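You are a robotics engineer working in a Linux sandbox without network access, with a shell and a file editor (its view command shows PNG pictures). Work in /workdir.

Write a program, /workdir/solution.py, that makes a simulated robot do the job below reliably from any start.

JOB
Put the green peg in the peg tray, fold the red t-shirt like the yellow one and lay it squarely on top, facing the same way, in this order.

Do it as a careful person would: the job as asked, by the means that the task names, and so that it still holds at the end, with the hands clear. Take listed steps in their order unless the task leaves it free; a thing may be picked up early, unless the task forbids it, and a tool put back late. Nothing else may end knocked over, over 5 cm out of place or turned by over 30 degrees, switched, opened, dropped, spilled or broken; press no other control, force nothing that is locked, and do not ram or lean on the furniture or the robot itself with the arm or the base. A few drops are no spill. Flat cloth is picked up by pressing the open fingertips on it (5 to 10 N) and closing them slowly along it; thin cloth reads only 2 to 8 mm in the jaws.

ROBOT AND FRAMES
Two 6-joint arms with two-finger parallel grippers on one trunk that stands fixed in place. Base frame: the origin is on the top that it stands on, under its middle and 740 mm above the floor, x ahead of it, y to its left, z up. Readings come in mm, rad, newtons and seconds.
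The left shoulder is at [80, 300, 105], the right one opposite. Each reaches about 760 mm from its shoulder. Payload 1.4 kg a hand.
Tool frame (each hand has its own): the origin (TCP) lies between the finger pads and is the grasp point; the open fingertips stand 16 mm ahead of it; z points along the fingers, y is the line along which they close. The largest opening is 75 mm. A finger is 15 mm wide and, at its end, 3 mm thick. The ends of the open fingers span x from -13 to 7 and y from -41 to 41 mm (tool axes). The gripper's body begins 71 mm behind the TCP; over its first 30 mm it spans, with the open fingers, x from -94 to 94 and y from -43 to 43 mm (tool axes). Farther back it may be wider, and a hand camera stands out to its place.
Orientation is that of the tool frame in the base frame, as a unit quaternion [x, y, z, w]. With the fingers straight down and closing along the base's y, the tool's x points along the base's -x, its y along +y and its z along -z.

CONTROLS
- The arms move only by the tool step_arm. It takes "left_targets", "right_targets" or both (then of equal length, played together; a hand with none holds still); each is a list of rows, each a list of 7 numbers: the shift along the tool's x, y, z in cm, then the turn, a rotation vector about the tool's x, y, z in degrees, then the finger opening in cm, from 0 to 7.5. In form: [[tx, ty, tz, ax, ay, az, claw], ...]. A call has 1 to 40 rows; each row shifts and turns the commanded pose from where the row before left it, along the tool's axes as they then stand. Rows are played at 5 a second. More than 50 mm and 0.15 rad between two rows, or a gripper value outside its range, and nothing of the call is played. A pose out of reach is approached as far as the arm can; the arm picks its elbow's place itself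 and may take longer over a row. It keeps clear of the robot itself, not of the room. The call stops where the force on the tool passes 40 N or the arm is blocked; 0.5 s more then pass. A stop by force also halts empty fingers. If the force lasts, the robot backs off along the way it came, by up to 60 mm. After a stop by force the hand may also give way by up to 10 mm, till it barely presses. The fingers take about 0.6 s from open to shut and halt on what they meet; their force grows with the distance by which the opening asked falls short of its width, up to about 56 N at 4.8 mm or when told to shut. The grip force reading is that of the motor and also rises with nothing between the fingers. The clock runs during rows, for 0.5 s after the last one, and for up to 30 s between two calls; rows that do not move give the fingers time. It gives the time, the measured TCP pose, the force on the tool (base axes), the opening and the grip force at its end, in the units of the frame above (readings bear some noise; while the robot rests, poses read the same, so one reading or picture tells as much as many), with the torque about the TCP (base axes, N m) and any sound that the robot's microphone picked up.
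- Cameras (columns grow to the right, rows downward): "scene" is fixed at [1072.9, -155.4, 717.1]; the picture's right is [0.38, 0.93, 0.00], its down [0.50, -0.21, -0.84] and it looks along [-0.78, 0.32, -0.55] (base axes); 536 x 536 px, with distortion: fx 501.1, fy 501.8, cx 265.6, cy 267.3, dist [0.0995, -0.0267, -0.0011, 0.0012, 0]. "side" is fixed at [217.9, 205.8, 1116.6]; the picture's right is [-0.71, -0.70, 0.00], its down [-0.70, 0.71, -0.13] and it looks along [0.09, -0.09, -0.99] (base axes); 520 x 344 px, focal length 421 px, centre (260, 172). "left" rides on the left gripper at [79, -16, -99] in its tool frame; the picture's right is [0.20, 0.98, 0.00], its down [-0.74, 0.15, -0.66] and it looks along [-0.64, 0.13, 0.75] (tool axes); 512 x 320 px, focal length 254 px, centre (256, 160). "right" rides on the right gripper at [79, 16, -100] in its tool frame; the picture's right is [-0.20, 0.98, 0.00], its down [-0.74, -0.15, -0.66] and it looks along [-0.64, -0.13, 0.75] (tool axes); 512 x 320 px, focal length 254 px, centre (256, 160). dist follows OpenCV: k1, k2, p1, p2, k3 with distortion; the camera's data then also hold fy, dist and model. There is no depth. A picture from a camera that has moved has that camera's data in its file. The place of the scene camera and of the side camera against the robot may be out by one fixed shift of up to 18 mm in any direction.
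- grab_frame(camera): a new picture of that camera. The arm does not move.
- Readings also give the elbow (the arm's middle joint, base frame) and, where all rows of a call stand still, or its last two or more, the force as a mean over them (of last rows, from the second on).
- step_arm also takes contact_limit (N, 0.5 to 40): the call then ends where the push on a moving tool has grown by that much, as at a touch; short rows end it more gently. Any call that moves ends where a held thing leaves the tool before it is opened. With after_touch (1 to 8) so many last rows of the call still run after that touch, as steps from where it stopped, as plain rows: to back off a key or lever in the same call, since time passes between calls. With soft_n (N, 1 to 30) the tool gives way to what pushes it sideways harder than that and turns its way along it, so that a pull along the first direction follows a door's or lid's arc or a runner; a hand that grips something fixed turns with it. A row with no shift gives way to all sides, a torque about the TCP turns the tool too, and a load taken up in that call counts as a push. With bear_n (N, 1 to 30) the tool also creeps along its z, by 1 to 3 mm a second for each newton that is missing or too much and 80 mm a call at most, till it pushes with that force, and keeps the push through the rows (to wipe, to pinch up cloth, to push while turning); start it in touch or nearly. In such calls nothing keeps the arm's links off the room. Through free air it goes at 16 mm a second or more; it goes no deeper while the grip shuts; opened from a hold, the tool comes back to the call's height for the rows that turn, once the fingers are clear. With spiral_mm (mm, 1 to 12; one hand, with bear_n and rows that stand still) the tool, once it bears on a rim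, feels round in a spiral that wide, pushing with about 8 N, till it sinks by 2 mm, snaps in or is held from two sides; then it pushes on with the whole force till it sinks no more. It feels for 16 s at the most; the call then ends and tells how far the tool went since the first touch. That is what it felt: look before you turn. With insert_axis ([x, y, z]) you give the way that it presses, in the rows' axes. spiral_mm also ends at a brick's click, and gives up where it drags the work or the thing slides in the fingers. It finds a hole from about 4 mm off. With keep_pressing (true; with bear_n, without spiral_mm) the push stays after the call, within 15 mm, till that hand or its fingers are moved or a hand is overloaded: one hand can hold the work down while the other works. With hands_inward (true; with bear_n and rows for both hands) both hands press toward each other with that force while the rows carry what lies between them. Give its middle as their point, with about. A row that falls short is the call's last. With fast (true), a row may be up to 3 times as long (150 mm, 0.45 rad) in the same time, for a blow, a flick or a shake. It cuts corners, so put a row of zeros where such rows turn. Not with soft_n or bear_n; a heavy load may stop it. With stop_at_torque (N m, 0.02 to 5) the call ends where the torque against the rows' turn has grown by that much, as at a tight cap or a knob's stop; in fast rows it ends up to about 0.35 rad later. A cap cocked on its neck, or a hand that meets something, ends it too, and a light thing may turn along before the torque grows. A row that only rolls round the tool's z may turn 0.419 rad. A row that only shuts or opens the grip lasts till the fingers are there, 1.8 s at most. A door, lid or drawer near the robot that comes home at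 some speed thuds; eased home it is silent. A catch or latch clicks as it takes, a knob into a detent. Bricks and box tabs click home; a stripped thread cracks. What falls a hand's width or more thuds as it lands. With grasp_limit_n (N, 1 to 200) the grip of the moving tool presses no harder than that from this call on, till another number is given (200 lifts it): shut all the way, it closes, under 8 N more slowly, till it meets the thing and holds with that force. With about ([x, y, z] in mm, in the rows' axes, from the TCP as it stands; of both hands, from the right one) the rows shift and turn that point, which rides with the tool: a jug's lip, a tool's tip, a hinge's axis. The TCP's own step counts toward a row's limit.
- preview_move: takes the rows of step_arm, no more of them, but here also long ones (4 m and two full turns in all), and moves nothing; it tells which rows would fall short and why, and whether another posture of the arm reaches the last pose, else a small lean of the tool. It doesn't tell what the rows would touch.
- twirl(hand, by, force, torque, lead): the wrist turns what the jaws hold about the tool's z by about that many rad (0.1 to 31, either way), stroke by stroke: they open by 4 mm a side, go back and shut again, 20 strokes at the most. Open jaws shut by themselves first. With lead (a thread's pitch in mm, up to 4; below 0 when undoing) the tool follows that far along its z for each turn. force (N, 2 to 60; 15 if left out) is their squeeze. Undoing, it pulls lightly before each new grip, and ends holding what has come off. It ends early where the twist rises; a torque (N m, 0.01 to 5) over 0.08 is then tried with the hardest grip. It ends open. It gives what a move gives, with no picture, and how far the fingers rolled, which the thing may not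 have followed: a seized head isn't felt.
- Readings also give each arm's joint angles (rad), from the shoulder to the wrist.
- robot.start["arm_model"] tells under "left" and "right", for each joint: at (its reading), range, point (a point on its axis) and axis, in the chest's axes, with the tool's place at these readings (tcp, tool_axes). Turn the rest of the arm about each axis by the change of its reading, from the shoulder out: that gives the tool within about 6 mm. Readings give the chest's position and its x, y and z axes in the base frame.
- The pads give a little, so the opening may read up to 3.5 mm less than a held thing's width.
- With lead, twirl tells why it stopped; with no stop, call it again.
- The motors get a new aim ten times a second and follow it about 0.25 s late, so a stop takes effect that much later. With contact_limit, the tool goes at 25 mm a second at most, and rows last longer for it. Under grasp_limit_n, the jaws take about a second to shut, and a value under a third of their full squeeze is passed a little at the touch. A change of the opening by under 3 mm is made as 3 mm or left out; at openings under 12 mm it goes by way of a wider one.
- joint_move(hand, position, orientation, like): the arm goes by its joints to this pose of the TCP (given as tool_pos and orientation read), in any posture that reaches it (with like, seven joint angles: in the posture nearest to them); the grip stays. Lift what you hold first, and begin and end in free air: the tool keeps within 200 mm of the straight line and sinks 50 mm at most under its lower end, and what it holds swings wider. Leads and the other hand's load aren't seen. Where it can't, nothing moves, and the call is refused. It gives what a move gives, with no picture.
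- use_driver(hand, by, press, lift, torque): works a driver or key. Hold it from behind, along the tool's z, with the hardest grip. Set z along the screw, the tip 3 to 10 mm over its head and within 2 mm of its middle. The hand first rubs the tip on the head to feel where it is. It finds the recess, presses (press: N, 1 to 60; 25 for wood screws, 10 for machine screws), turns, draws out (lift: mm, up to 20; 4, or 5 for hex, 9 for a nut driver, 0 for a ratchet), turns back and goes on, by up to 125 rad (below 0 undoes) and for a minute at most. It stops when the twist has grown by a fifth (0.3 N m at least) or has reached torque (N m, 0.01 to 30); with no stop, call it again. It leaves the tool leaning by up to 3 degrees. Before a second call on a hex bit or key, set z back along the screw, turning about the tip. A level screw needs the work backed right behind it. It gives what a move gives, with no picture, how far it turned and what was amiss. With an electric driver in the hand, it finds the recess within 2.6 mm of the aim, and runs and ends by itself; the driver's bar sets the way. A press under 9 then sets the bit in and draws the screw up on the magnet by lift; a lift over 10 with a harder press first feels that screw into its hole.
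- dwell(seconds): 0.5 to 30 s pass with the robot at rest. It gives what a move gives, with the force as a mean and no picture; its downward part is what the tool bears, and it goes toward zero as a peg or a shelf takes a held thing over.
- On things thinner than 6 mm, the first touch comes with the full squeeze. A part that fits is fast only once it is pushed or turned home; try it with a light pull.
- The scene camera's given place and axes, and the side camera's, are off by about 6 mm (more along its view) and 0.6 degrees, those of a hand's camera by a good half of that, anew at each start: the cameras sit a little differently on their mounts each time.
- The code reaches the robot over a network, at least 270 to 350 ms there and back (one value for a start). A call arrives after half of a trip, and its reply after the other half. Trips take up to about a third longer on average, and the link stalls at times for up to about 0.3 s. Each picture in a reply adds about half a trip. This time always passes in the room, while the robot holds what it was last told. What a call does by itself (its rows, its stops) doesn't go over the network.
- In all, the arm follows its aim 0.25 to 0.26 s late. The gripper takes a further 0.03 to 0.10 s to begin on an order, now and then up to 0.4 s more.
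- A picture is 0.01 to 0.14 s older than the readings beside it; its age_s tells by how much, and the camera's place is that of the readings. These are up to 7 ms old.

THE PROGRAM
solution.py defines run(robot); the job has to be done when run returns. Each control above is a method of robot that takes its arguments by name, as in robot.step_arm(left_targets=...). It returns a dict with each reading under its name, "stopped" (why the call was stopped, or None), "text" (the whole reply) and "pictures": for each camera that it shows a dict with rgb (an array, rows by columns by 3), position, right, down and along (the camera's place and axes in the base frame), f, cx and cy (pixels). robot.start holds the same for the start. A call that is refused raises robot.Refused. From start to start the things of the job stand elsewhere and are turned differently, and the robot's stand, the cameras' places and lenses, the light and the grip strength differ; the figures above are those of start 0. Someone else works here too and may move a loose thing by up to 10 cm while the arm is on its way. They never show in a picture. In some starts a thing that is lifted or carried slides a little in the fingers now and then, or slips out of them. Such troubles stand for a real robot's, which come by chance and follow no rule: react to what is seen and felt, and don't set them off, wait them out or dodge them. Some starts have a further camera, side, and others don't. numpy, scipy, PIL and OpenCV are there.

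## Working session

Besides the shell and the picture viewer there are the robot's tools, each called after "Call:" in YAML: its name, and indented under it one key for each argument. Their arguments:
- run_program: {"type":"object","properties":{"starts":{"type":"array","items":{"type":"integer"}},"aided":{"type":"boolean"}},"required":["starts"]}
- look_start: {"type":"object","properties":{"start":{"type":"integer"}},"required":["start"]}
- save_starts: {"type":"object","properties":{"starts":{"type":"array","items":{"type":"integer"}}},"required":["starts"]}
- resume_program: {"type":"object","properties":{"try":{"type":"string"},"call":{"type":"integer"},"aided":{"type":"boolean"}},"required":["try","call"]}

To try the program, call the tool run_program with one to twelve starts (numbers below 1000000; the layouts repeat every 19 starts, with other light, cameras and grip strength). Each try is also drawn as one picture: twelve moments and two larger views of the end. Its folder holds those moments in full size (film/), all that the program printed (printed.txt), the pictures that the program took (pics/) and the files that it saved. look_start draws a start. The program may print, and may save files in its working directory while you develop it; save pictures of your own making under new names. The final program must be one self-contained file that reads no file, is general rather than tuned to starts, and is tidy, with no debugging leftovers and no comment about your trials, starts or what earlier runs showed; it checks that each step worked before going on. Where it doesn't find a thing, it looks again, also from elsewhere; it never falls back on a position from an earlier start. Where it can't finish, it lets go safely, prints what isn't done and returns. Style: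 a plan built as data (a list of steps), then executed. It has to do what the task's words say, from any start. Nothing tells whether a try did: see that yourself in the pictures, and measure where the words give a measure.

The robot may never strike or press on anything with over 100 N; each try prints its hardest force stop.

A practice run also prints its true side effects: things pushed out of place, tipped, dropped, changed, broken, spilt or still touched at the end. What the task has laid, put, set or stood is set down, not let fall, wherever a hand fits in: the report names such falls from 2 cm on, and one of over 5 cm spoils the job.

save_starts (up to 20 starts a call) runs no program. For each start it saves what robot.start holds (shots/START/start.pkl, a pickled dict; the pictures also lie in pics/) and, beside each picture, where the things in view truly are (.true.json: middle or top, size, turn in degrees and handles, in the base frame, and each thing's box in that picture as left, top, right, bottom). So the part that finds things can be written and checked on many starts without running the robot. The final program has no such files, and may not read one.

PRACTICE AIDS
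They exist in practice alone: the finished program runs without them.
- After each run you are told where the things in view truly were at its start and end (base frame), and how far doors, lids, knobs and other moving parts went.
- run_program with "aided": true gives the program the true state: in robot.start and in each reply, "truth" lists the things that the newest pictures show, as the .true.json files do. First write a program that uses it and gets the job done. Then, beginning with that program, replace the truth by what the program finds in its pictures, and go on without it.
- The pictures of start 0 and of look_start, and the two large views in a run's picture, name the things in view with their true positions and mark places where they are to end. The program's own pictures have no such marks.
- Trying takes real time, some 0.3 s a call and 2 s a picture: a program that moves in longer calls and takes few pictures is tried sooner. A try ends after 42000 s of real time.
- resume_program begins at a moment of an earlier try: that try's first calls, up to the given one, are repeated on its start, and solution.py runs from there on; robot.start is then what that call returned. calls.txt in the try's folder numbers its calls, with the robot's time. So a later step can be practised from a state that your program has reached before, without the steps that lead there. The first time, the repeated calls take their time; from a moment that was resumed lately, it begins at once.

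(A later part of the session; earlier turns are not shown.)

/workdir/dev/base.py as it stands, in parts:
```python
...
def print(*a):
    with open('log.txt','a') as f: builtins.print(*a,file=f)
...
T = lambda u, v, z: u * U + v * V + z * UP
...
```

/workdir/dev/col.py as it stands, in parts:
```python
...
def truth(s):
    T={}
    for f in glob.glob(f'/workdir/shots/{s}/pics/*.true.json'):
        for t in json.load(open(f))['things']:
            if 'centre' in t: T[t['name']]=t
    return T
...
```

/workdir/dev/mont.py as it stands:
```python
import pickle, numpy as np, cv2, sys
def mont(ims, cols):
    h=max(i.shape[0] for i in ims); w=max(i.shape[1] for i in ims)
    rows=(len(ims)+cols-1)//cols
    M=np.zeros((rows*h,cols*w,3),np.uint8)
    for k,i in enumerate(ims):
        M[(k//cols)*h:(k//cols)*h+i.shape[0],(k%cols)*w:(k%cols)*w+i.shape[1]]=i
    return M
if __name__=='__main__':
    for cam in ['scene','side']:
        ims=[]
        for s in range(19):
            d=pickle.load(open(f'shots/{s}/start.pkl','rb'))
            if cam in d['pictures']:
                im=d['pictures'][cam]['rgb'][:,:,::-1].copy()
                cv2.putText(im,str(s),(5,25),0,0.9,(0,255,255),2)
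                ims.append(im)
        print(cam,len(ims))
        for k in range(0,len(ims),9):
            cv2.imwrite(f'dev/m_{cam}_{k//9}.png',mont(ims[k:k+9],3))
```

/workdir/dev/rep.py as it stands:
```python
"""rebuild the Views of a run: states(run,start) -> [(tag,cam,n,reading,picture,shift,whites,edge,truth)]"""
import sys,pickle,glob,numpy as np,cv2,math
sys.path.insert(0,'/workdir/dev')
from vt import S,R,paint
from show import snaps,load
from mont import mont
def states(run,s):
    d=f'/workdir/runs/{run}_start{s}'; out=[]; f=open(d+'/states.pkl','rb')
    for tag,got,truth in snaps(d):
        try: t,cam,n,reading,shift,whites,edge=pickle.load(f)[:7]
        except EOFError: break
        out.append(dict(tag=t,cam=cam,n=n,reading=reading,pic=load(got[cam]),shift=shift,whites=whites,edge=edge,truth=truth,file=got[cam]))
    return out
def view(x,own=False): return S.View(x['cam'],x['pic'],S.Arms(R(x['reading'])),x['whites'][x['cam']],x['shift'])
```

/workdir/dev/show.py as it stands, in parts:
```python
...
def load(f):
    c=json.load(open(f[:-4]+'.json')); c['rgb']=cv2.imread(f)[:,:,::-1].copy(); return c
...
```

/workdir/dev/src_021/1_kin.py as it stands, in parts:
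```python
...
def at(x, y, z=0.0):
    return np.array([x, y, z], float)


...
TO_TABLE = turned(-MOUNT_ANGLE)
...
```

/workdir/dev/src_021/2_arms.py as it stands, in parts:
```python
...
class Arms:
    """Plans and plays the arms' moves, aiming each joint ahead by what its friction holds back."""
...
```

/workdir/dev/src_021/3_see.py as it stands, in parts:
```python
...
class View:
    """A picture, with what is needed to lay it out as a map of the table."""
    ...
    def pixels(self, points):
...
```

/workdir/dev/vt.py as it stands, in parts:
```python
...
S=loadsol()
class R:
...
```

```bash
cd /workdir; cat dev/last.py dev/seq.py dev/fin.py; ls runs | grep "^02[01]"; for d in runs/020_* runs/021_*; do echo $d; grep -h "lie \|pinch {" $d/log.txt | sed -n '3,6p' | cut -c1-150; done
```

```text
"""python3 dev/last.py RUN tag,tag starts [kw]: last side map of each tag, one row a start"""
import sys,glob,cv2,numpy as np
sys.path.insert(0,'/workdir/dev')
from show import *
run,tags=sys.argv[1:3]; rest=sys.argv[3:]; only=[a for a in rest if a.isdigit()]; kw=dict(res=2.0,u0=-40,u1=580,v0=-420,v1=80); kw.update((a.split('=')[0],float(a.split('=')[1])) for a in rest if '=' in a); cols=int(kw.pop('cols',0)); ims=[]; tags=tags.split(',')
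for d in sorted(glob.glob(f'/workdir/runs/{run}_start*'),key=lambda d:int(d.split('start')[1].split('_')[0])):
    s=d.split('start')[1]
    if only and s not in only: continue
    sn=snaps(d)
    for tag in tags:
        hit=[x for x in sn if x[0]==tag and 'side' in x[1]]
        if hit:
            im,px=uvmap(load(hit[-1][1]['side']),**kw); t=hit[-1][2].get('red t-shirt')
            if t:
                for k,p in enumerate(t['own_corners']+[t['neck']]): cv2.putText(im,'0123n'[k],tuple(np.add(px(p@U,p@V),(-4,4)).tolist()),0,0.4,(0,255,0),1)
            cv2.putText(im,s+' '+tag,(5,15),0,0.5,(0,255,255),1); ims.append(im)
        elif len(tags)>1 and ims: ims.append(np.zeros_like(ims[-1]))
cv2.imwrite('/workdir/dev/o.png',mont(ims,cols or (len(tags) if len(tags)>2 else 4)))
"""python3 dev/seq.py RUN start tag[,tag] [kw]: all pictures of these tags as maps, in order"""
import sys; sys.path.insert(0,'/workdir/dev')
from rep import *
run,s,tags=sys.argv[1:4]; kw=dict(res=1.3,u0=20,u1=420,v0=-420,v1=0,cols=5,z=5); kw.update((a.split('=')[0],float(a.split('=')[1])) for a in sys.argv[4:] if '=' in a); cams=[a for a in sys.argv[4:] if '=' not in a] or ['side','left','right']
ims=[]
for s in s.split(','):
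  for x in states(run,s):
    if x['tag'] in tags.split(',') and x['cam'] in cams:
        v=view(x); Vv,Uu=np.meshgrid(np.arange(kw['v1'],kw['v0'],-kw['res']),np.arange(kw['u0'],kw['u1'],kw['res']),indexing='ij')
        im=cv2.remap(v.picture['rgb'][:,:,::-1].copy(),v.pixels(np.dstack([Uu,Vv,0*Uu+kw['z']])),None,cv2.INTER_CUBIC)
        im=np.uint8(np.clip(im*(190/max(60,np.percentile(im,90))),0,255))
        px=lambda p:(int((p[0]-kw['u0'])/kw['res']),int((kw['v1']-p[1])/kw['res']))
        t=x['truth'].get('red t-shirt')
        if t and x['cam'] in ('side','scene'):
            for k,p in enumerate(t['own_corners']+[t['neck']]): cv2.putText(im,'0123n'[k],tuple(np.add(px(S.TO_TABLE@p),(-4,4)).tolist()),0,0.4,(0,255,0),1)
        if x['cam'] in S.HANDS: cv2.circle(im,px(S.Arms(R(x['reading'])).pose(x['cam'])[0]),2,(255,255,0),-1)
        cv2.putText(im,f"{s} {x['tag'][:6]} {x['cam']} {x['n']}",(5,15),0,0.5,(0,255,255),1); ims.append(im)
cv2.imwrite('/workdir/dev/o.png',mont(ims,int(kw['cols'])))
"""python3 dev/fin.py RUN: packet against the pile, after laying and at the end"""
import sys; sys.path.insert(0,'/workdir/dev')
from rep import *
run=sys.argv[1]; only=sys.argv[2:]; ims=[]
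for d in sorted(glob.glob(f'/workdir/runs/{run}_start*'),key=lambda d:int(d.split('start')[1])):
    s=d.split('start')[1]
    if only and s not in only: continue
    st=states(run,s); side=[x for x in st if x['cam']=='side' and x['tag']!='slab']
    names=[x['tag'] for x in side]
    if 'lay_on_pile' not in names: continue
    lay=[x for x in side if x['tag']=='lay_on_pile'][-1]; end=side[-1]; sc=[x for x in st if x['cam']=='scene' and x['tag']=='lay_on_pile']
    line=f'{s:>4}'
    for x in (lay,end):
        T=x['truth']; r=T['red t-shirt']; c=S.TO_TABLE@r['centre']; cs=np.array([S.TO_TABLE@p for p in r['corners']])
        Vv,Uu=np.meshgrid(np.arange(c[1]+160,c[1]-160,-1.),np.arange(c[0]-150,c[0]+150,1.),indexing='ij'); v=view(x)
        im=cv2.remap(v.picture['rgb'][:,:,::-1].copy(),v.pixels(np.dstack([Uu,Vv,0*Uu+55])),None,cv2.INTER_CUBIC); im=np.uint8(np.clip(im*(170/max(1,np.percentile(im,80))),0,255))
        px=lambda p:(int(p[0]-c[0]+150),int(c[1]+160-p[1]))
        if x is lay:
            cl=c
            y=T['folded yellow t-shirt']; yc=S.TO_TABLE@y['centre']; a=math.radians(y['yaw']+45); up=S.toward(a); rt=-S.left_of(up)
            cv2.polylines(im,[np.array([px(p) for p in cs])],True,(0,255,0),1)
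            cv2.polylines(im,[np.array([px(yc+p[0]*up+p[1]*rt) for p in S.corners_of((216,176))])],True,(0,255,255),1)
            q=[((p-yc)@rt,(p-yc)@up) for p in cs]; q.sort(key=lambda p:math.atan2(p[1],p[0])); n=S.TO_TABLE@r['neck']-yc
            line+=' LL LR UR UL '+' '.join('(%+4.0f %+4.0f)'%p for p in q)+' neck (%+4.0f %+4.0f z%2.0f) mid (%+3.0f %+3.0f) top %d yaw %d'%(n@rt,n@up,r['neck'][2],(c-yc)@rt,(c-yc)@up,r['top_z'],y['yaw']+45)
        cv2.putText(im,s,(5,15),0,0.5,(0,255,255),1); ims.append(im)
    if sc:
        x=sc[-1]; v=view(x); p=v.pixels(cl[None])[0]; im=cv2.getRectSubPix(v.picture['rgb'][:,:,::-1].copy(),(225,240),tuple(map(float,p))); im=cv2.resize(im,(300,320),interpolation=cv2.INTER_CUBIC)
        ims.append(np.uint8(np.clip(im*(170/np.percentile(im,80)),0,255)))
    else: ims.append(ims[-1]*0)
    print(line)
cv2.imwrite('/workdir/dev/o.png',mont(ims,6))
020_start100
020_start101
020_start102
020_start103
020_start104
020_start105
020_start106
020_start109
020_start113
020_start95
020_start97
020_start98
021_start115
021_start116
021_start118
021_start119
021_start120
021_start121
021_start125
021_start126
021_start127
021_start129
021_start130
021_start131
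runs/020_start100
   lie 434 -13 [ 444.9 -255.4    0. ]
   lie 434 -13 [ 444.9 -255.4    0. ]
   pinch {'left': (array([266.4, -59.7,   3. ]), -13), 'right': (array([ 212.2, -287.3,    3. ]), -13)} misses {'left': array([0., 0., 0.]), 'right': 
   pinch {'right': (array([  97. , -290.1,    4. ]), 89), 'left': (array([ 238. , -292.7,    4. ]), -91)} misses {'left': array([1.1, 1.9, 0. ]), 'rig
runs/020_start101
   lie 430 -10 [ 461.1 -246.7    0. ]
   lie 430 -10 [ 461.1 -246.7    0. ]
   pinch {'left': (array([273. , -53.7,   3. ]), -10), 'right': (array([ 233.2, -277.2,    3. ]), 170)} misses {'left': array([2. , 3.9, 0. ]), 'right
   pinch {'right': (array([  86.3, -281.7,    4. ]), 87), 'left': (array([ 227.1, -289.7,    4. ]), -93)} misses {'left': array([2.9, 4.2, 0. ]), 'rig
runs/020_start102
   lie 422 -10 [ 516.6 -259.     0. ]
   lie 422 -10 [ 516.6 -259.     0. ]
   pinch {'left': (array([325.9, -74.2,   3. ]), -10), 'right': (array([ 284. , -320.6,    3. ]), 170)} misses {'left': array([12., -4.,  0.]), 'right
   pinch {'right': (array([ 107.4, -284.7,    4. ]), 86), 'left': (array([ 248.1, -294.9,    4. ]), 86)} misses {'left': array([ 0., -0.,  0.]), 'righ
runs/020_start103
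   lie 441 -15 [ 488.9 -263.6    0. ]
   lie 441 -15 [ 488.9 -263.6    0. ]
   pinch {'left': (array([315.9, -59.4,   3. ]), -15), 'right': (array([ 252.7, -301.3,    3. ]), 165)} misses {'left': array([ 12., -10.,   0.]), 'ri
   pinch {'right': (array([  95.7, -266.5,    4. ]), 89), 'left': (array([ 236.7, -269.6,    4. ]), -91)} misses {'left': array([  6.4, -12.4,   0. ])
runs/020_start104
   lie 437 -12 [ 499.  -272.7    0. ]
   lie 437 -12 [ 499.  -272.7    0. ]
   pinch {'left': (array([318.2, -67.6,   3. ]), -12), 'right': (array([ 266.9, -312.3,    3. ]), -12)} misses {'left': array([  2., -30.,   0.]), 'ri
   pinch {'right': (array([ 117.4, -301.3,    4. ]), 88), 'left': (array([ 258.3, -307.1,    4. ]), -92)} misses {'left': array([ -2.7, -33.5,   0. ])
runs/020_start105
   lie 429 -15 [ 465.1 -289.3    0. ]
   lie 429 -15 [ 465.1 -289.3    0. ]
   pinch {'left': (array([294.4, -75.6,   3. ]), -15), 'right': (array([ 231.5, -317.5,    3. ]), 165)} misses {'left': array([ 8. , -3.9,  0. ]), 'ri
   pinch {'right': (array([  98.7, -291.5,    4. ]), 88), 'left': (array([ 239.6, -296.4,    4. ]), -92)} misses {'left': array([-0.3, -0.6,  0. ]), '
runs/020_start106
   lie 395 -16 [ 445.2 -238.2    0. ]
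   lie 395 -16 [ 445.2 -238.2    0. ]
   pinch {'left': (array([277.6, -27.2,   3. ]), -16), 'right': (array([ 213.3, -252.7,    3. ]), -16)} misses {'left': array([ 8.1, -5.5,  0. ]), 'ri
   pinch {'right': (array([  88.5, -280.8,    4. ]), 86), 'left': (array([ 229.2, -290.1,    4. ]), -94)} misses {'left': array([ 4.8, -2.2,  0. ]), '
runs/020_start109
   lie 429 -17 [ 451.  -291.2    0. ]
   lie 429 -17 [ 451.  -291.2    0. ]
   pinch {'left': (array([290.1, -66.2,   3. ]), -17), 'right': (array([ 217.9, -305.5,    3. ]), 163)} misses {'left': array([12. , -6.1,  0. ]), 'ri
   pinch {'right': (array([  97.5, -295.4,    4. ]), 84), 'left': (array([ 237.7, -310.4,    4. ]), -96)} misses {'left': array([7.7, 6.3, 0. ]), 'rig
runs/020_start113
   lie 433 -10 [ 476.8 -287.9    0. ]
   lie 433 -10 [ 476.8 -287.9    0. ]
   pinch {'left': (array([291.1, -88.1,   3. ]), -10), 'right': (array([ 245.6, -333.9,    3. ]), 170)} misses {'left': array([ 2. , -2.2,  0. ]), 'ri
   pinch {'right': (array([ 100. , -301.1,    4. ]), 88), 'left': (array([ 240.9, -304.9,    4. ]), -92)} misses {'left': array([3.5, 5.7, 0. ]), 'rig
runs/020_start95
   lie 430 -11 [ 487.2 -282.4    0. ]
   lie 430 -11 [ 487.2 -282.4    0. ]
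   pinch {'left': (array([303.5, -76.5,   3. ]), -11), 'right': (array([ 256.6, -322.1,    3. ]), -11)} misses {'left': array([2. , 0.1, 0. ]), 'right
   pinch {'right': (array([ 102.8, -317. ,    4. ]), 92), 'left': (array([ 243.6, -311.1,    4. ]), -88)} misses {'left': array([-2. , -3.1,  0. ]), '
runs/020_start97
   lie 427 -11 [ 463.5 -265.5    0. ]
   lie 427 -11 [ 463.5 -265.5    0. ]
   pinch {'left': (array([279.8, -66.9,   3. ]), -11), 'right': (array([ 230.9, -312.1,    3. ]), 169)} misses {'left': array([-6. ,  2.5,  0. ]), 'ri
   pinch {'right': (array([  91. , -289.5,    4. ]), 88), 'left': (array([ 231.9, -295.2,    4. ]), -92)} misses {'left': array([-7.7,  8.1,  0. ]), '
runs/020_start98
   lie 429 -12 [ 476.8 -251.5    0. ]
   lie 429 -12 [ 476.8 -251.5    0. ]
   pinch {'left': (array([293.2, -57.5,   3. ]), -12), 'right': (array([ 245.8, -287.9,    3. ]), -12)} misses {'left': array([ 4. , -3.8,  0. ]), 'ri
   pinch {'right': (array([  96. , -287.5,    4. ]), 87), 'left': (array([ 236.8, -293.7,    4. ]), -93)} misses {'left': array([ 2.7, -6.2,  0. ]), '
runs/021_start115
   lie 392 -13 [ 423.4 -274.2    0. ]
   lie 392 -13 [ 423.4 -274.2    0. ]
   pinch {'left': (array([249.3, -52.1,   3. ]), -13), 'right': (array([ 193.9, -295.9,    3. ]), -13)} misses {'left': array([14., -2.,  0.]), 'right
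   pinch {'right': (array([ 105.1, -301.7,    4. ]), 84), 'left': (array([ 237.4, -315.3,    4. ]), -96)} misses {'left': array([  9.2, -16.4,   0. ])
runs/021_start116
   lie 422 -12 [ 471.  -283.6    0. ]
   lie 422 -12 [ 471.  -283.6    0. ]
   pinch {'left': (array([292.7, -67.5,   3. ]), -12), 'right': (array([ 241.1, -312.2,    3. ]), 168)} misses {'left': array([-4. ,  1.9,  0. ]), 'ri
   pinch {'right': (array([ 108. , -315.6,    4. ]), 90), 'left': (array([ 241. , -315.6,    4. ]), -90)} misses {'left': array([-1.4,  5.3,  0. ]), '
runs/021_start118
   lie 412 -11 [ 482.9 -247.6    0. ]
   lie 412 -11 [ 482.9 -247.6    0. ]
   pinch {'left': (array([300.2, -44.8,   3. ]), -11), 'right': (array([ 251.9, -286.3,    3. ]), 169)} misses {'left': array([-2., -2.,  0.]), 'right
   pinch {'right': (array([ 109.3, -301.4,    4. ]), 87), 'left': (array([ 242.2, -308.3,    4. ]), -93)} misses {'left': array([-3.4, -0.4,  0. ]), '
runs/021_start119
   lie 427 -6 [ 444.9 -255.     0. ]
   lie 427 -6 [ 444.9 -255.     0. ]
   pinch {'left': (array([242.8, -80.4,   3. ]), -6), 'right': (array([ 220.5, -296.3,    3. ]), 174)} misses {'left': array([2., 2., 0.]), 'right': a
   pinch {'right': (array([  94.6, -286. ,    4. ]), 92), 'left': (array([ 227.5, -281. ,    4. ]), -88)} misses {'left': array([ 1.5, 24.9,  0. ]), '
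runs/021_start120
   lie 407 -14 [ 463.  -249.5    0. ]
   lie 407 -14 [ 463.  -249.5    0. ]
   pinch {'left': (array([288.7, -45.5,   3. ]), -14), 'right': (array([ 230.1, -277.3,    3. ]), 166)} misses {'left': array([-0. ,  1.9,  0. ]), 'ri
   pinch {'right': (array([  96., -290.,    4.]), 90), 'left': (array([ 229., -290.,    4.]), -90)} misses {'left': array([2.2, 1.3, 0. ]), 'right': a
runs/021_start121
   lie 368 -10 [ 449.2 -305.7    0. ]
   pinch {'right': (array([155. , -76.1,   3. ]), -167), 'left': (array([421. ,  -6.5,   2. ]), 103)} misses {'left': array([-7.8,  8.1,  0. ]), 'righ
   lie 391 -12 [ 464.6 -310.7    0. ]
   lie 391 -12 [ 464.6 -310.7    0. ]
runs/021_start125
   lie 433 -14 [ 458.7 -250.3    0. ]
   lie 433 -14 [ 458.7 -250.3    0. ]
   pinch {'left': (array([283.4, -44.1,   3. ]), -14), 'right': (array([ 228.7, -269.4,    3. ]), 166)} misses {'left': array([ 6. , -5.8,  0. ]), 'ri
   pinch {'right': (array([  97.1, -287.7,    4. ]), 84), 'left': (array([ 229.4, -301.5,    4. ]), -96)} misses {'left': array([-0.6, -1.8,  0. ]), '
runs/021_start126
   lie 428 -12 [ 476.5 -272.9    0. ]
   lie 428 -12 [ 476.5 -272.9    0. ]
   pinch {'left': (array([297. , -61.2,   3. ]), -12), 'right': (array([ 245.8, -305.9,    3. ]), 168)} misses {'left': array([-2. , -3.9,  0. ]), 'ri
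   pinch {'right': (array([  96.4, -297.9,    4. ]), 90), 'left': (array([ 229.4, -297.3,    4. ]), -90)} misses {'left': array([-10.3, -12.4,   0. ])
runs/021_start127
   lie 436 -11 [ 476.5 -244.8    0. ]
   lie 436 -11 [ 476.5 -244.8    0. ]
   pinch {'left': (array([292.7, -47.7,   3. ]), -11), 'right': (array([ 244.9, -285.6,    3. ]), -11)} misses {'left': array([-8. , -7.7,  0. ]), 'ri
   pinch {'right': (array([ 108.1, -287.5,    4. ]), 90), 'left': (array([ 241.1, -288.2,    4. ]), -90)} misses {'left': array([-11.1,   1.5,   0. ])
runs/021_start129
   lie 432 -14 [ 443.  -273.5    0. ]
   lie 432 -14 [ 443.  -273.5    0. ]
   pinch {'left': (array([270.3, -59.9,   3. ]), -14), 'right': (array([ 210.1, -302.5,    3. ]), 166)} misses {'left': array([2., 0., 0.]), 'right': 
   pinch {'right': (array([ 108. , -304.8,    4. ]), 90), 'left': (array([ 241. , -304.8,    4. ]), -90)} misses {'left': array([ 2.3, -3.8,  0. ]), '
runs/021_start130
   lie 412 -7 [ 483.  -288.8    0. ]
   lie 412 -7 [ 483.  -288.8    0. ]
   pinch {'left': (array([289. , -81.9,   3. ]), -7), 'right': (array([ 256.8, -329.9,    3. ]), 173)} misses {'left': array([ 2. , -1.9,  0. ]), 'rig
   pinch {'right': (array([ 122.1, -320.8,    4. ]), 95), 'left': (array([ 254.5, -308.3,    4. ]), -85)} misses {'left': array([-2.2, -5.5,  0. ]), '
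runs/021_start131
   lie 408 -19 [ 452.9 -279.7    0. ]
   lie 408 -19 [ 452.9 -279.7    0. ]
   pinch {'left': (array([287.5, -84. ,   3. ]), -19), 'right': (array([ 208.2, -321.1,    3. ]), 161)} misses {'left': array([ 2. , -6.1,  0. ]), 'ri
   pinch {'right': (array([ 110. , -296.1,    4. ]), 90), 'left': (array([ 243. , -296.1,    4. ]), -90)} misses {'left': array([-13.9,   0.8,   0. ])
```

```bash
cd /workdir; python3 dev/last.py 021 spread,fold_in_half 115 118 119 120 125 127 130 131 res=1.6 cols=4; cp dev/o.png dev/o1.png;  python3 dev/last.py 020 spread,fold_in_half 100 101 102 98 106 103 res=1.6 cols=4; cp dev/o.png dev/o2.png
```

```text
(no output)
```

View /workdir/dev/o1.png

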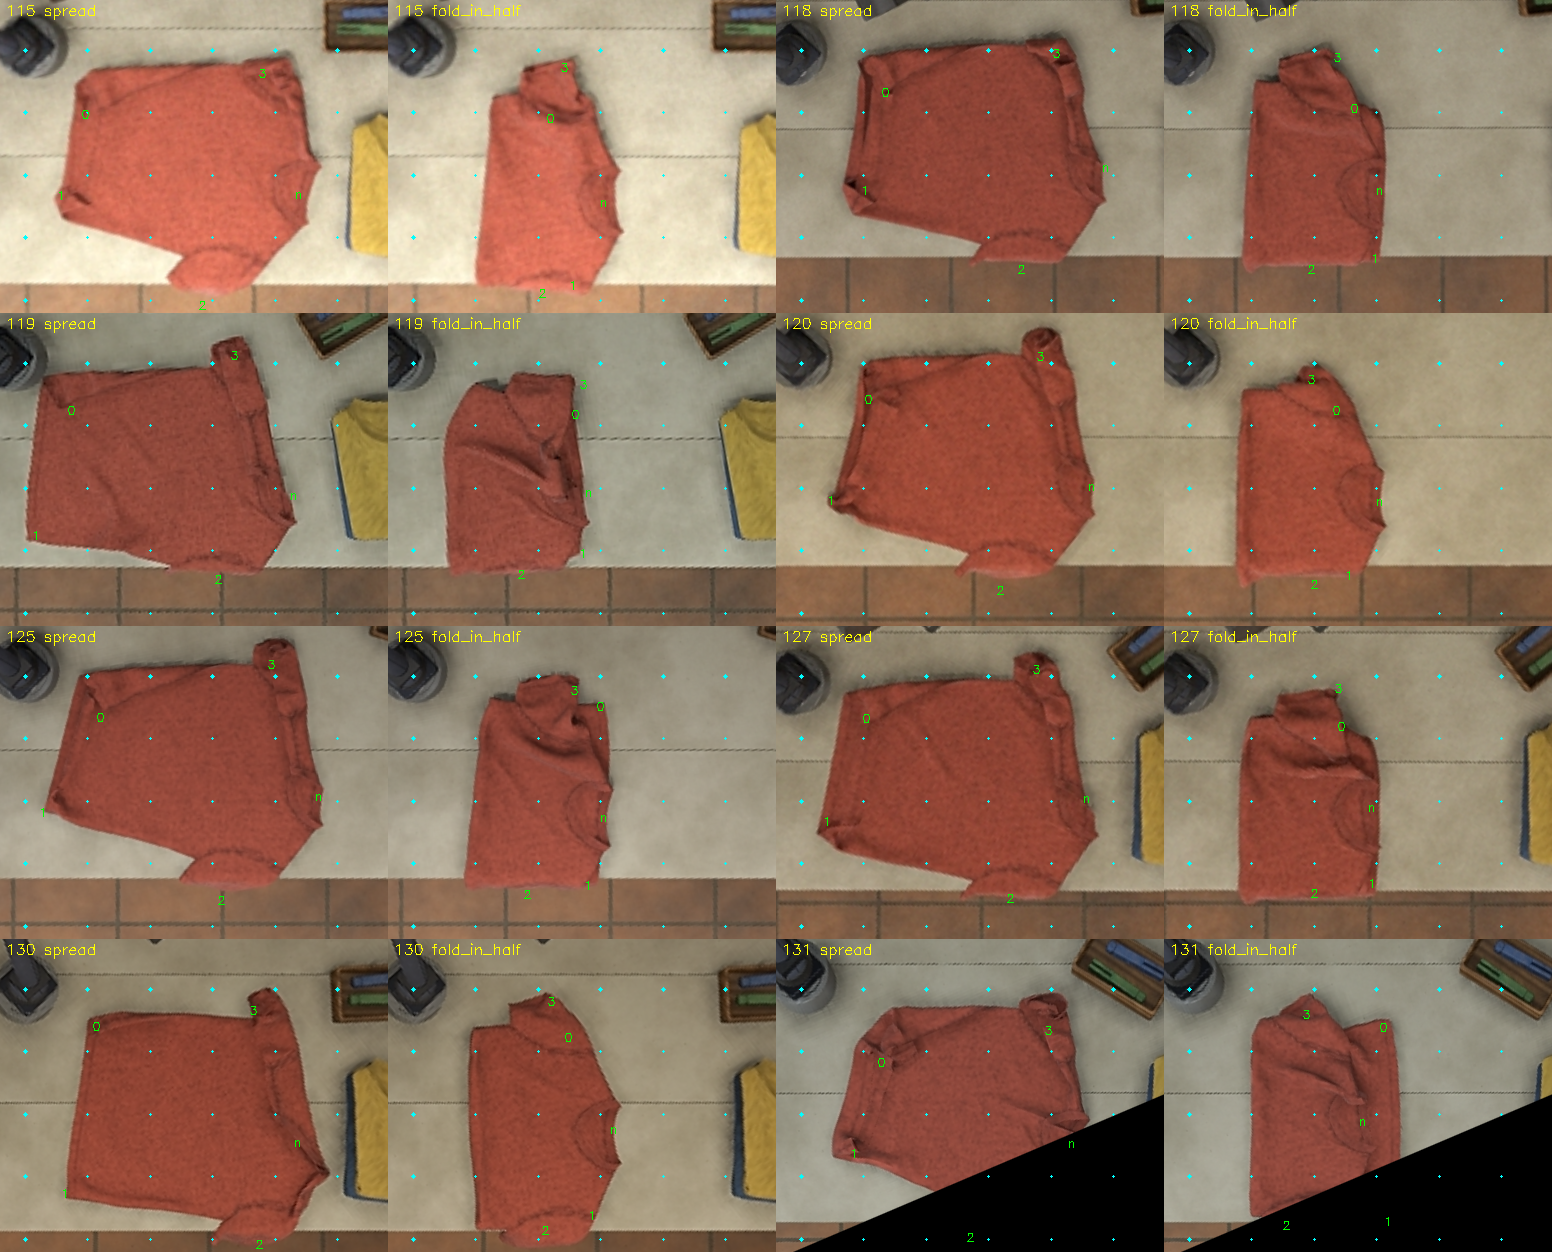

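View /workdir/dev/o2.png

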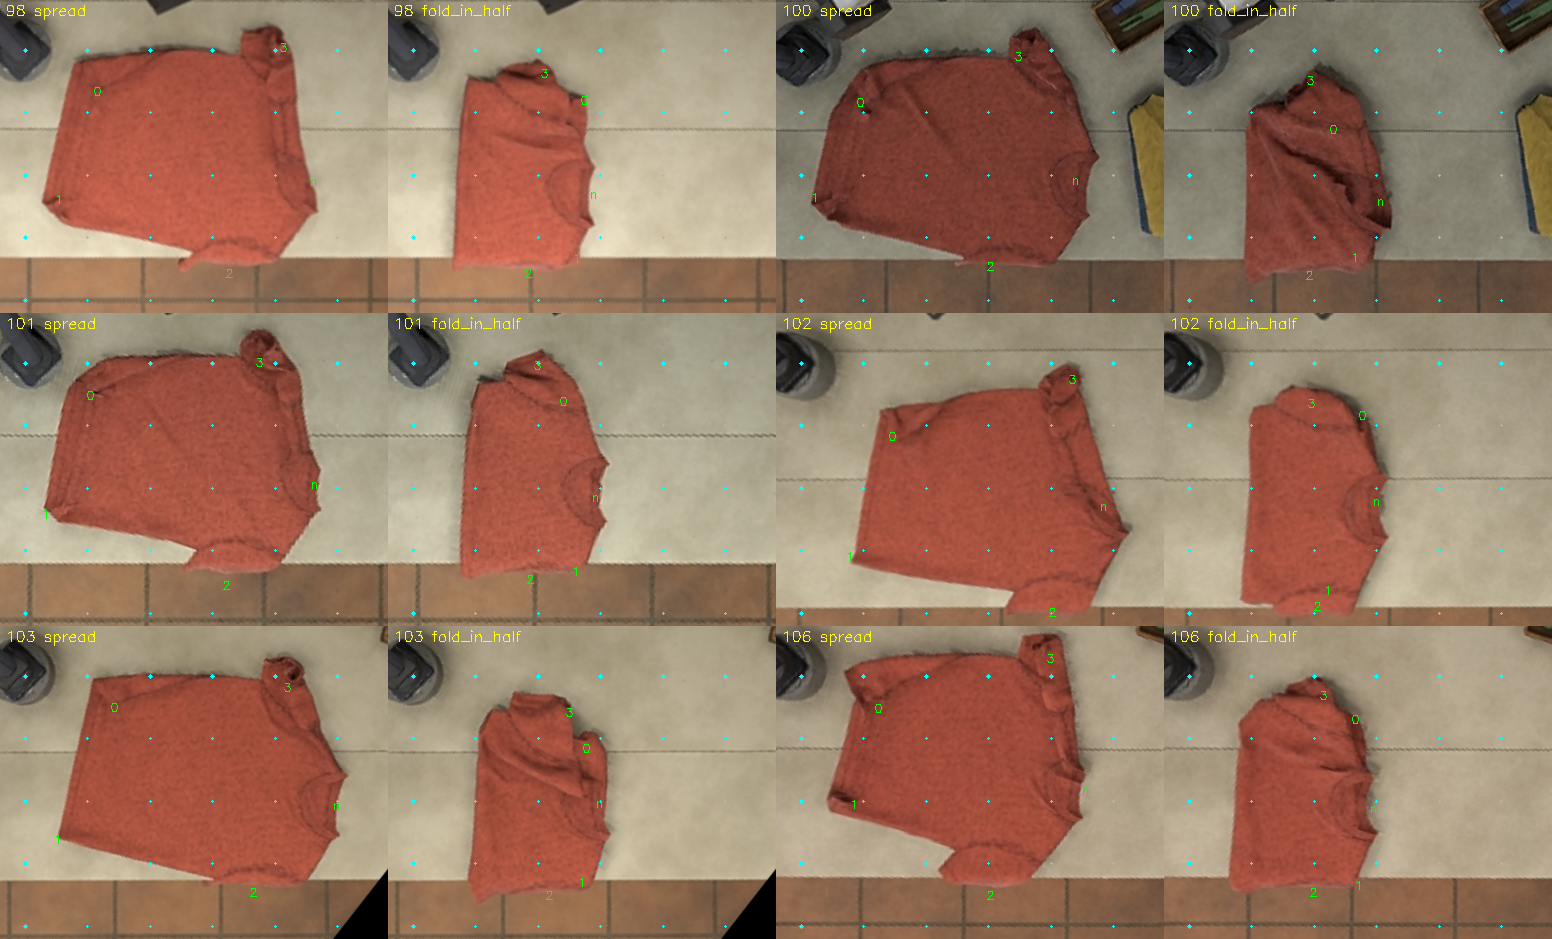

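```bash
cd /workdir; for s in 020_start100 021_start119 020_start101 021_start120 020_start103 021_start125 021_start127 021_start118 020_start98 020_start106; do echo "#### $s"; awk '/^== fold_in_half/{f=1} /^== fetch_pile/{f=0} f' runs/$s/log.txt | grep "pinched\|hinge\|miss \|STANCE" | cut -c1-170; awk '/^== fold_in_half/{f=1} /^== fetch_pile/{f=0} f' runs/$s/log.txt | awk '/pinched/{g=1} g' | grep " at " | head -4 | cut -c1-175; done
```

```text
#### 020_start100
   hinge off/tilt [(0, 2), (21, 27), (12, 24), (5, 25), (0, 30)]
   hinge off/tilt [(0, 4), (19, 27), (17, 25), (4, 25), (0, 31)]
   miss left [266.4 -59.7   3. ] -> [0. 0. 0.]
   miss right [ 212.2 -287.3    3. ] -> [-8.  -2.1  0. ]
   pinched [2.6, 3.2]
   hinge off/tilt [(1, 2), (1, 2), (11, 16), (21, 27), (20, 26)]
   hinge off/tilt [(14, 21), (9, 26), (7, 27), (3, 29), (1, 31), (4, 18)]
   hinge off/tilt [(5, 15)]
   hinge off/tilt [(6, 12)]
   hinge off/tilt [(4, 17), (5, 14)]
     left at [ 308.  -100.5  240.5] err [-2.   3.5 -4.5] jerr [-0.4  0.5  0.2  1.1  0.1 -0.4] tilt 24 open 2.6 F [-1.9  0.7 -5.1]
     right at [ 299.5 -342.6  236.1] err [-2.5 -0.6 -8.9] jerr [ 0.   0.5  0.5  0.9 -0.5  0.8] tilt 29 open 2.9 F [-5.8 -1.2 -4.4]
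     left at [ 104.6 -100.8   17.5] err [ 4.6  3.2 -2.5] jerr [-0.4  0.6  0.3  0.8  1.4 -0.9] tilt 20 open 2.6 F [-0.4 -7.3  0.2]
     right at [  91.  -340.7   19. ] err [-0.9  1.3 -1. ] jerr [ 0.2  0.3 -0.2  0.6 -0.2  0.8] tilt 30 open 2.9 F [4.4 0.9 0.5]
#### 021_start119
   hinge off/tilt [(1, 5), (17, 27), (13, 24), (2, 27), (0, 31)]
   hinge off/tilt [(0, 7), (16, 28), (8, 26), (2, 28), (0, 31)]
   miss left [242.8 -80.4   3. ] -> [2. 2. 0.]
   miss right [ 220.5 -296.3    3. ] -> [ 1.7 -3.   0. ]
   pinched [4.1, 4.2] deeper [16, 0]
   hinge off/tilt [(2, 10), (2, 10), (7, 15), (15, 28), (13, 27)]
   hinge off/tilt [(9, 22), (4, 27), (3, 32), (2, 32), (2, 33), (2, 20)]
   hinge off/tilt [(3, 16)]
   hinge off/tilt [(3, 12)]
   hinge off/tilt [(2, 17), (3, 18)]
     left at [ 362.9 -112.3  249.1] err [ 0.9  5.7 -2.9] jerr [ 0.2 -0.   0.5  0.9  0.4 -0.5] tilt 26 open 3.9 F [-2.6  1.5 -6.9]
     right at [ 358.4 -326.5  247. ] err [-3.3 -0.4 -5. ] jerr [-0.4  1.5 -2.6  3.   0.8  0.1] tilt 37 open 4.1 F [-7.  -4.3 -7.5]
     left at [  99.1 -118.    20.3] err [-2.9 -0.   0.3] jerr [-0.5 -0.  -0.1 -0.2  0.2 -0.1] tilt 20 open 2.5 F [ 0.5 -5.6  0.1]
     right at [ 101.7 -324.7   21.5] err [-0.1  1.4  1.5] jerr [ 0.1 -0.4 -0.1  0.4  0.3  0.1] tilt 36 open 2.9 F [2.5 1.6 1.1]
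#### 020_start101
   hinge off/tilt [(1, 3), (18, 25), (11, 24), (5, 25), (0, 30)]
   hinge off/tilt [(1, 5), (18, 27), (9, 20), (3, 27), (0, 31)]
   miss left [273.  -53.7   3. ] -> [2.  3.9 0. ]
   miss right [ 233.2 -277.2    3. ] -> [-13.7   0.4   0. ]
   pinched [3.6, 4.3]
   hinge off/tilt [(2, 4), (2, 4), (8, 16), (18, 27), (17, 25)]
   hinge off/tilt [(10, 20), (6, 21), (3, 27), (1, 30), (2, 31), (4, 18)]
   hinge off/tilt [(5, 13)]
   hinge off/tilt [(7, 11)]
   hinge off/tilt [(5, 16), (4, 16)]
     left at [305.3 -97.7 241.3] err [-6.7  2.5 -3.7] jerr [-0.2  0.2  0.2  0.8 -1.7 -0.4] tilt 24 open 3.6 F [-0.7  0.7 -5.3]
     right at [ 289.5 -332.9  240. ] err [-6.7 -0.4 -5. ] jerr [-0.2 -0.1  0.6  1.1  0.1  1.2] tilt 26 open 4.1 F [-4.6 -2.4 -5.2]
     left at [103.3 -96.2  18. ] err [ 1.3  3.9 -2. ] jerr [-0.2  0.8 -0.2  1.   0.2 -0.7] tilt 18 open 3.6 F [ 0.7 -6.5 -0.5]
     right at [  85.6 -330.2   20.4] err [-0.6  2.4  0.4] jerr [ 0.   0.  -0.4  0.9  0.6 -0.1] tilt 31 open 4.1 F [1.6 3.5 1. ]
#### 021_start120
   hinge off/tilt [(0, 1), (19, 29), (16, 24), (7, 24), (0, 30)]
   hinge off/tilt [(0, 2), (18, 29), (13, 27), (6, 26), (1, 30)]
   miss left [288.7 -45.5   3. ] -> [-0.   1.9  0. ]
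   miss right [ 230.1 -277.3    3. ] -> [-8. -2.  0.]
   pinched [3.6, 4.0] deeper [0, 0]
   hinge off/tilt [(1, 2), (1, 2), (9, 17), (18, 30), (17, 29)]
   hinge off/tilt [(14, 24), (10, 28), (6, 26), (1, 27), (0, 31), (4, 18)]
   hinge off/tilt [(4, 14)]
   hinge off/tilt [(6, 12)]
   hinge off/tilt [(5, 16), (6, 14)]
     left at [360.6 -98.2 250. ] err [ 0.6  3.9 -2. ] jerr [ 0.5  0.1  0.1  0.8 -0.4  0.4] tilt 28 open 3.6 F [-3.6  1.8 -5.9]
     right at [ 351.4 -345.   243. ] err [-0.6  2.  -9. ] jerr [0.1 0.7 0.2 0.3 0.4 1.9] tilt 36 open 3.8 F [-7.1 -4.1 -5.8]
     left at [102.3 -99.4  16.2] err [ 2.3  2.7 -3.8] jerr [ 0.   1.  -0.2  0.7  0.1 -0.2] tilt 18 open 3.6 F [-0.3 -7.7 -0.4]
     right at [  96.  -343.9   25.2] err [3.9 3.1 5.2] jerr [ 0.4 -0.1 -1.1  1.   0.7 -0. ] tilt 32 open 3.8 F [1.5 3.8 1.3]
#### 020_start103
   hinge off/tilt [(0, 0), (21, 28), (19, 24), (8, 23), (0, 30)]
   hinge off/tilt [(0, 1), (21, 27), (14, 25), (9, 26), (1, 30)]
   miss left [315.9 -59.4   3. ] -> [ 12. -10.   0.]
   miss right [ 252.7 -301.3    3. ] -> [10.  14.2  0. ]
   pinched [3.8, 4.2]
   hinge off/tilt [(4, 5), (4, 5), (8, 14), (20, 28), (21, 26)]
   hinge off/tilt [(15, 21), (11, 21), (7, 27), (5, 30), (5, 31), (5, 27)]
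   hinge off/tilt [(3, 19)]
   hinge off/tilt [(2, 16)]
   hinge off/tilt [(3, 21), (7, 13)]
     left at [ 320.6 -116.9  242.2] err [-1.4 -3.  -2.8] jerr [ 0.   0.7 -0.2 -0.2 -0.5 -0.4] tilt 26 open 3.5 F [-3.3  0.5 -4.5]
     right at [ 319.5 -340.3  240.4] err [-0.5  1.5 -4.6] jerr [ 0.3 -0.   0.9 -0.3 -0.3  0.8] tilt 30 open 4.0 F [-7.5 -4.9 -8.4]
     left at [ 111.8 -115.5   18.6] err [-0.2 -1.6 -1.4] jerr [ 0.1 -0.   0.2 -0.6  0.2 -0.4] tilt 27 open 3.5 F [ 0.   5.1 -0.8]
     right at [ 103.7 -339.4   18.2] err [-6.4  2.4 -1.8] jerr [ 0.4 -0.9  0.3  1.5 -0.7  1. ] tilt 33 open 4.0 F [2.  1.6 1.2]
#### 021_start125
   hinge off/tilt [(1, 2), (17, 28), (13, 23), (5, 25), (0, 30)]
   hinge off/tilt [(1, 4), (16, 29), (11, 27), (6, 28), (0, 31)]
   miss left [283.4 -44.1   3. ] -> [ 6.  -5.8  0. ]
   miss right [ 228.7 -269.4    3. ] -> [0.1 0.3 0. ]
   pinched [4.3, 5.0] deeper [0, 0]
   hinge off/tilt [(1, 5), (0, 5), (7, 16), (16, 29), (15, 28)]
   hinge off/tilt [(11, 24), (8, 23), (4, 27), (1, 30), (1, 31), (2, 20)]
   hinge off/tilt [(3, 16)]
   hinge off/tilt [(4, 13)]
   hinge off/tilt [(2, 19), (5, 16)]
     left at [ 366.8 -103.6  247.4] err [ 0.8  6.2 -4.6] jerr [ 0.  -0.4  1.4  0.4  0.6 -0.3] tilt 27 open 3.8 F [-1.8  1.9 -6.8]
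     right at [ 355.5 -336.2  243. ] err [-4.7  1.3 -9. ] jerr [-0.1  0.7 -0.3  1.7  0.5  1.3] tilt 36 open 4.3 F [-4.4 -2.1 -3.6]
     left at [ 110.3 -111.7   26.9] err [ 4.3 -1.9  6.9] jerr [ 0.7 -1.  -0.2  0.7  0.3 -0.1] tilt 21 open 3.8 F [-0.4 -2.5  1.6]
     right at [  96.  -334.2   18.9] err [-4.1  3.3 -1.1] jerr [-0.4 -0.3 -0.2  1.8  1.2 -0.3] tilt 32 open 2.9 F [1.9 3.7 0.6]
#### 021_start127
   hinge off/tilt [(0, 1), (20, 29), (17, 25), (7, 24), (0, 30)]
   hinge off/tilt [(0, 2), (19, 29), (15, 23), (8, 29), (1, 30)]
   miss left [292.7 -47.7   3. ] -> [-8.  -7.7  0. ]
   miss right [ 244.9 -285.6    3. ] -> [ 2.1 12.2  0. ]
   pinched [3.5, 3.8] deeper [0, 0]
   hinge off/tilt [(4, 6), (4, 5), (11, 17), (20, 29), (19, 28)]
   hinge off/tilt [(16, 23), (12, 29), (8, 27), (5, 30), (4, 32), (6, 17)]
   hinge off/tilt [(2, 11)]
   hinge off/tilt [(3, 9)]
   hinge off/tilt [(2, 14), (7, 12)]
     left at [ 352.6 -107.1  247.5] err [ 0.6  4.6 -4.5] jerr [-0.3  0.7  0.1  1.4  0.8  0.1] tilt 27 open 3.5 F [-1.1  1.9 -5.2]
     right at [ 355.7 -333.3  253.6] err [-6.4  3.2  1.6] jerr [ 0.3 -0.6 -0.2  1.7 -0.5  0.4] tilt 40 open 3.5 F [-4.1 -1.3 -3.3]
     left at [  97.6 -111.1   16. ] err [ 5.6  0.6 -4. ] jerr [ 0.4  1.  -0.1  0.6  0.7 -0.2] tilt 19 open 3.5 F [ 1.5 -6.7 -0.1]
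     right at [ 100.6 -335.5   18.6] err [-1.5  1.  -1.4] jerr [-0.1 -0.2  0.6 -0.3  0.1  0.3] tilt 27 open 3.5 F [0.1 0.4 2.2]
#### 021_start118
   hinge off/tilt [(0, 0), (20, 30), (15, 29), (10, 27), (0, 30)]
   hinge off/tilt [(0, 1), (19, 30), (16, 24), (9, 29), (1, 30)]
   miss left [300.2 -44.8   3. ] -> [-2. -2.  0.]
   miss right [ 251.9 -286.3    3. ] -> [13.9 11.8  0. ]
   pinched [4.2, 3.9] deeper [0, 0]
   hinge off/tilt [(3, 4), (3, 6), (11, 17), (19, 30), (18, 29)]
   hinge off/tilt [(15, 24), (11, 29), (9, 28), (4, 28), (2, 32), (3, 17)]
   hinge off/tilt [(4, 13)]
   hinge off/tilt [(4, 10)]
   hinge off/tilt [(3, 15), (6, 13)]
     left at [ 355.3 -109.8  250.6] err [-2.7 -3.9 -1.4] jerr [-0.6  0.6 -0.3 -0.2  0.  -0.4] tilt 29 open 3.9 F [-2.6  1.3 -4.8]
     right at [ 372.1 -339.8  245.9] err [-1.8  0.6 -6.1] jerr [-0.2  0.7 -0.8  1.1  0.9  1.9] tilt 39 open 3.9 F [-3.4 -1.8 -3.8]
     left at [  99.4 -106.9   18.4] err [ 1.4 -0.9 -1.6] jerr [-0.1  0.5 -0.2  0.1  0.7 -0.2] tilt 17 open 3.9 F [ 0.3 -6.1 -0.1]
     right at [ 115.4 -338.8   22.8] err [1.5 1.7 2.8] jerr [-0.2  0.  -0.8  1.   0.9 -0.1] tilt 33 open 3.9 F [3.5 3.5 1.6]
#### 020_start98
   hinge off/tilt [(0, 2), (21, 27), (18, 25), (6, 25), (0, 30)]
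   hinge off/tilt [(1, 3), (18, 26), (11, 24), (5, 26), (0, 30)]
   miss left [293.2 -57.5   3. ] -> [ 4.  -3.8  0. ]
   miss right [ 245.8 -287.9    3. ] -> [-2. -6.  0.]
   pinched [4.3, 3.3]
   hinge off/tilt [(1, 2), (1, 2), (10, 16), (20, 27), (20, 26)]
   hinge off/tilt [(14, 21), (9, 24), (5, 26), (3, 29), (1, 31), (3, 20)]
   hinge off/tilt [(4, 17)]
   hinge off/tilt [(5, 15)]
   hinge off/tilt [(5, 16), (6, 14)]
     left at [ 310.  -102.1  239.2] err [-4.   5.7 -5.8] jerr [-0.5 -0.2  1.1  0.8 -0.4  0. ] tilt 24 open 4.0 F [-2.4  1.4 -4.3]
     right at [ 305.6 -345.9  241.5] err [-2.4  1.3 -3.5] jerr [ 0.2 -0.5  1.1  0.1 -0.6  0.9] tilt 31 open 3.0 F [-7.5 -1.8 -6.9]
     left at [ 107.2 -109.7   21.9] err [ 3.2 -1.9  1.9] jerr [ 0.4  0.4 -0.8  0.9  0.6 -0.4] tilt 21 open 4.0 F [ 0.8 -2.6  1.2]
     right at [  93.  -341.9   16.2] err [-5.1  5.3 -3.8] jerr [ 0.2 -0.3  0.9  0.6 -0.1  0.8] tilt 30 open 3.0 F [4.  0.6 0.8]
#### 020_start106
   hinge off/tilt [(0, 2), (20, 27), (12, 20), (7, 30), (0, 30)]
   hinge off/tilt [(0, 1), (23, 28), (15, 21), (8, 24), (1, 30)]
   miss left [277.6 -27.2   3. ] -> [ 8.1 -5.5  0. ]
   miss right [ 213.3 -252.7    3. ] -> [0.1 6.1 0. ]
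   pinched [5.2, 4.5]
   hinge off/tilt [(1, 4), (1, 4), (10, 17), (20, 28), (19, 26)]
   hinge off/tilt [(11, 23), (9, 23), (5, 26), (2, 30), (2, 30), (3, 22)]
   hinge off/tilt [(3, 17)]
   hinge off/tilt [(3, 14)]
   hinge off/tilt [(2, 20), (6, 15)]
     left at [ 314.9 -107.   240.4] err [-3.2  2.6 -4.6] jerr [ 0.2 -0.4  1.2 -0.1 -1.3  0.2] tilt 24 open 3.1 F [-3.2  2.6 -5. ]
     right at [ 308.3 -332.3  242.5] err [-1.8  2.1 -2.5] jerr [-0.   0.6 -0.7  0.9  0.4 -1.9] tilt 25 open 4.2 F [-6.2 -5.2 -7.3]
     left at [ 109.3 -106.9   22.8] err [1.2 2.6 2.8] jerr [-0.  -0.3 -0.   0.8 -0.1 -0.2] tilt 22 open 3.1 F [ 0.5 -0.3  2. ]
     right at [  98.  -329.5   19.4] err [-2.   4.8 -0.6] jerr [ 0.1 -0.1  0.3  0.7  0.7  0.9] tilt 32 open 4.2 F [ 3.2  1.4 -1. ]
```

```bash
cd /workdir; cat dev/vt.py | head -30; cat > dev/t22.py <<'EOF'
import sys,glob,pickle; sys.path.insert(0,'/workdir/dev')
from rep import *
from col import truth
rows=[]
for d in sorted(glob.glob('/workdir/shots/*'),key=lambda d:(int(d.split('/')[-1])%19,int(d.split('/')[-1]))):
    n=int(d.split('/')[-1]); st=pickle.load(open(d+'/start.pkl','rb')); T=truth(n)
    edge=-332. if (S.TO_TABLE@T['folded yellow t-shirt']['centre'])[1]>-190 else -382.
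    arms=S.Arms(R(st)); out=[]
    pts=np.array([S.at(u,v) for u in range(20,521,20) for v in np.arange(edge+10,-10,20)])
    for cam in ('side','scene'):
        v=S.View(cam,st['pictures'][cam],arms); p=v.pixels(pts); h,w=v.clear.shape
        inside=(p[:,0]>2)&(p[:,0]<w-2)&(p[:,1]>2)&(p[:,1]<h-2)
        o=pts[~inside]; out.append(f"{cam} {100*(~inside).mean():3.0f}%"+(f" u{o[:,0].min():.0f}..{o[:,0].max():.0f} v{o[:,1].min()-edge:.0f}..{o[:,1].max()-edge:.0f}" if len(o) else ''))
    if not all('  0%' in x for x in out): print(n%19,n,out, (S.TO_TABLE@st['pictures']['scene']['position']).round())
print(len(glob.glob('/workdir/shots/*')))
EOF
python3 dev/t22.py
```

```text
"""check detection on saved starts"""
import sys,pickle,glob,json,importlib.util,numpy as np,cv2,math,time
sys.path.insert(0,'/workdir/dev')
from col import truth,STARTS
from mont import mont
def loadsol():
    spec=importlib.util.spec_from_file_location('sol','/workdir/solution.py'); S=importlib.util.module_from_spec(spec); spec.loader.exec_module(S); return S
S=loadsol()
class R:
    def __init__(s,d): s.start=d
COL={'red':(0,0,255),'brown':(0,80,140),'yellow':(0,255,255),'green':(0,255,0),'blue':(255,0,0)}
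def paint(v,z=10):
    px=v.pixels(S.GRID+z*S.UP); im=cv2.remap(v.picture['rgb'][:,:,::-1].copy(),px,None,cv2.INTER_LINEAR)
    known=v.sample(z)[1]; im[known==0]//=3
    for c in COL:
        m=np.uint8(v.map([c],z)>0); cs=cv2.findContours(m,cv2.RETR_LIST,cv2.CHAIN_APPROX_NONE)[0]; cv2.drawContours(im,[k for k in cs if len(k)>6],-1,COL[c],1)
    return im
if __name__=='__main__':
    cam=sys.argv[1]; ims=[]
    for s in map(int,sys.argv[2:]):
        d=pickle.load(open(f'/workdir/shots/{s}/start.pkl','rb')); a=S.Arms(R(d)); v=S.View(cam,d['pictures'][cam],a)
        im=paint(v); e=v.front_edge(); r=int(S.cell_of(S.at(0,e))[1]); im[r,::4]=255; im=im[::-1].copy()
        cv2.putText(im,f'{s} {e:.0f}',(5,20),0,0.7,(0,255,255),2); ims.append(im[30:,50:650])
    cv2.imwrite('/workdir/dev/o.png',mont(ims,3))
1 1046 ['side   0%', 'scene   1% u500..520 v10..30'] [ 824. -587.  690.]
4 4 ['side   0%', 'scene   1% u20..60 v10..10'] [1050. -395.  630.]
7 26 ['side   0%', 'scene   3% u20..80 v10..110'] [ 525. -881.  680.]
8 734567 ['side   0%', 'scene   1% u20..60 v10..30'] [ 896. -478.  846.]
12 31 ['side   0%', 'scene   3% u20..140 v10..50'] [ 826. -341.  942.]
12 1057 ['side   0%', 'scene   1% u20..520 v10..30'] [ 715. -598.  898.]
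13 32 ['side   4% u20..160 v10..50', 'scene   0%'] [ 757. -550.  815.]
14 33 ['side   0%', 'scene   4% u20..260 v10..30'] [1032. -300.  687.]
14 1040 ['side   0%', 'scene   4% u20..520 v10..50'] [ 912. -351.  824.]
14 123457 ['side   0%', 'scene   4% u20..520 v10..70'] [ 830. -425.  875.]
17 17 ['side   0%', 'scene   1% u440..520 v10..10'] [ 361. -905.  693.]
17 36 ['side   7% u200..520 v10..70', 'scene   1% u500..520 v10..50'] [448. 275. 919.]
17 1043 ['side   0%', 'scene   1% u480..520 v10..30'] [-295. -464.  913.]
79
```

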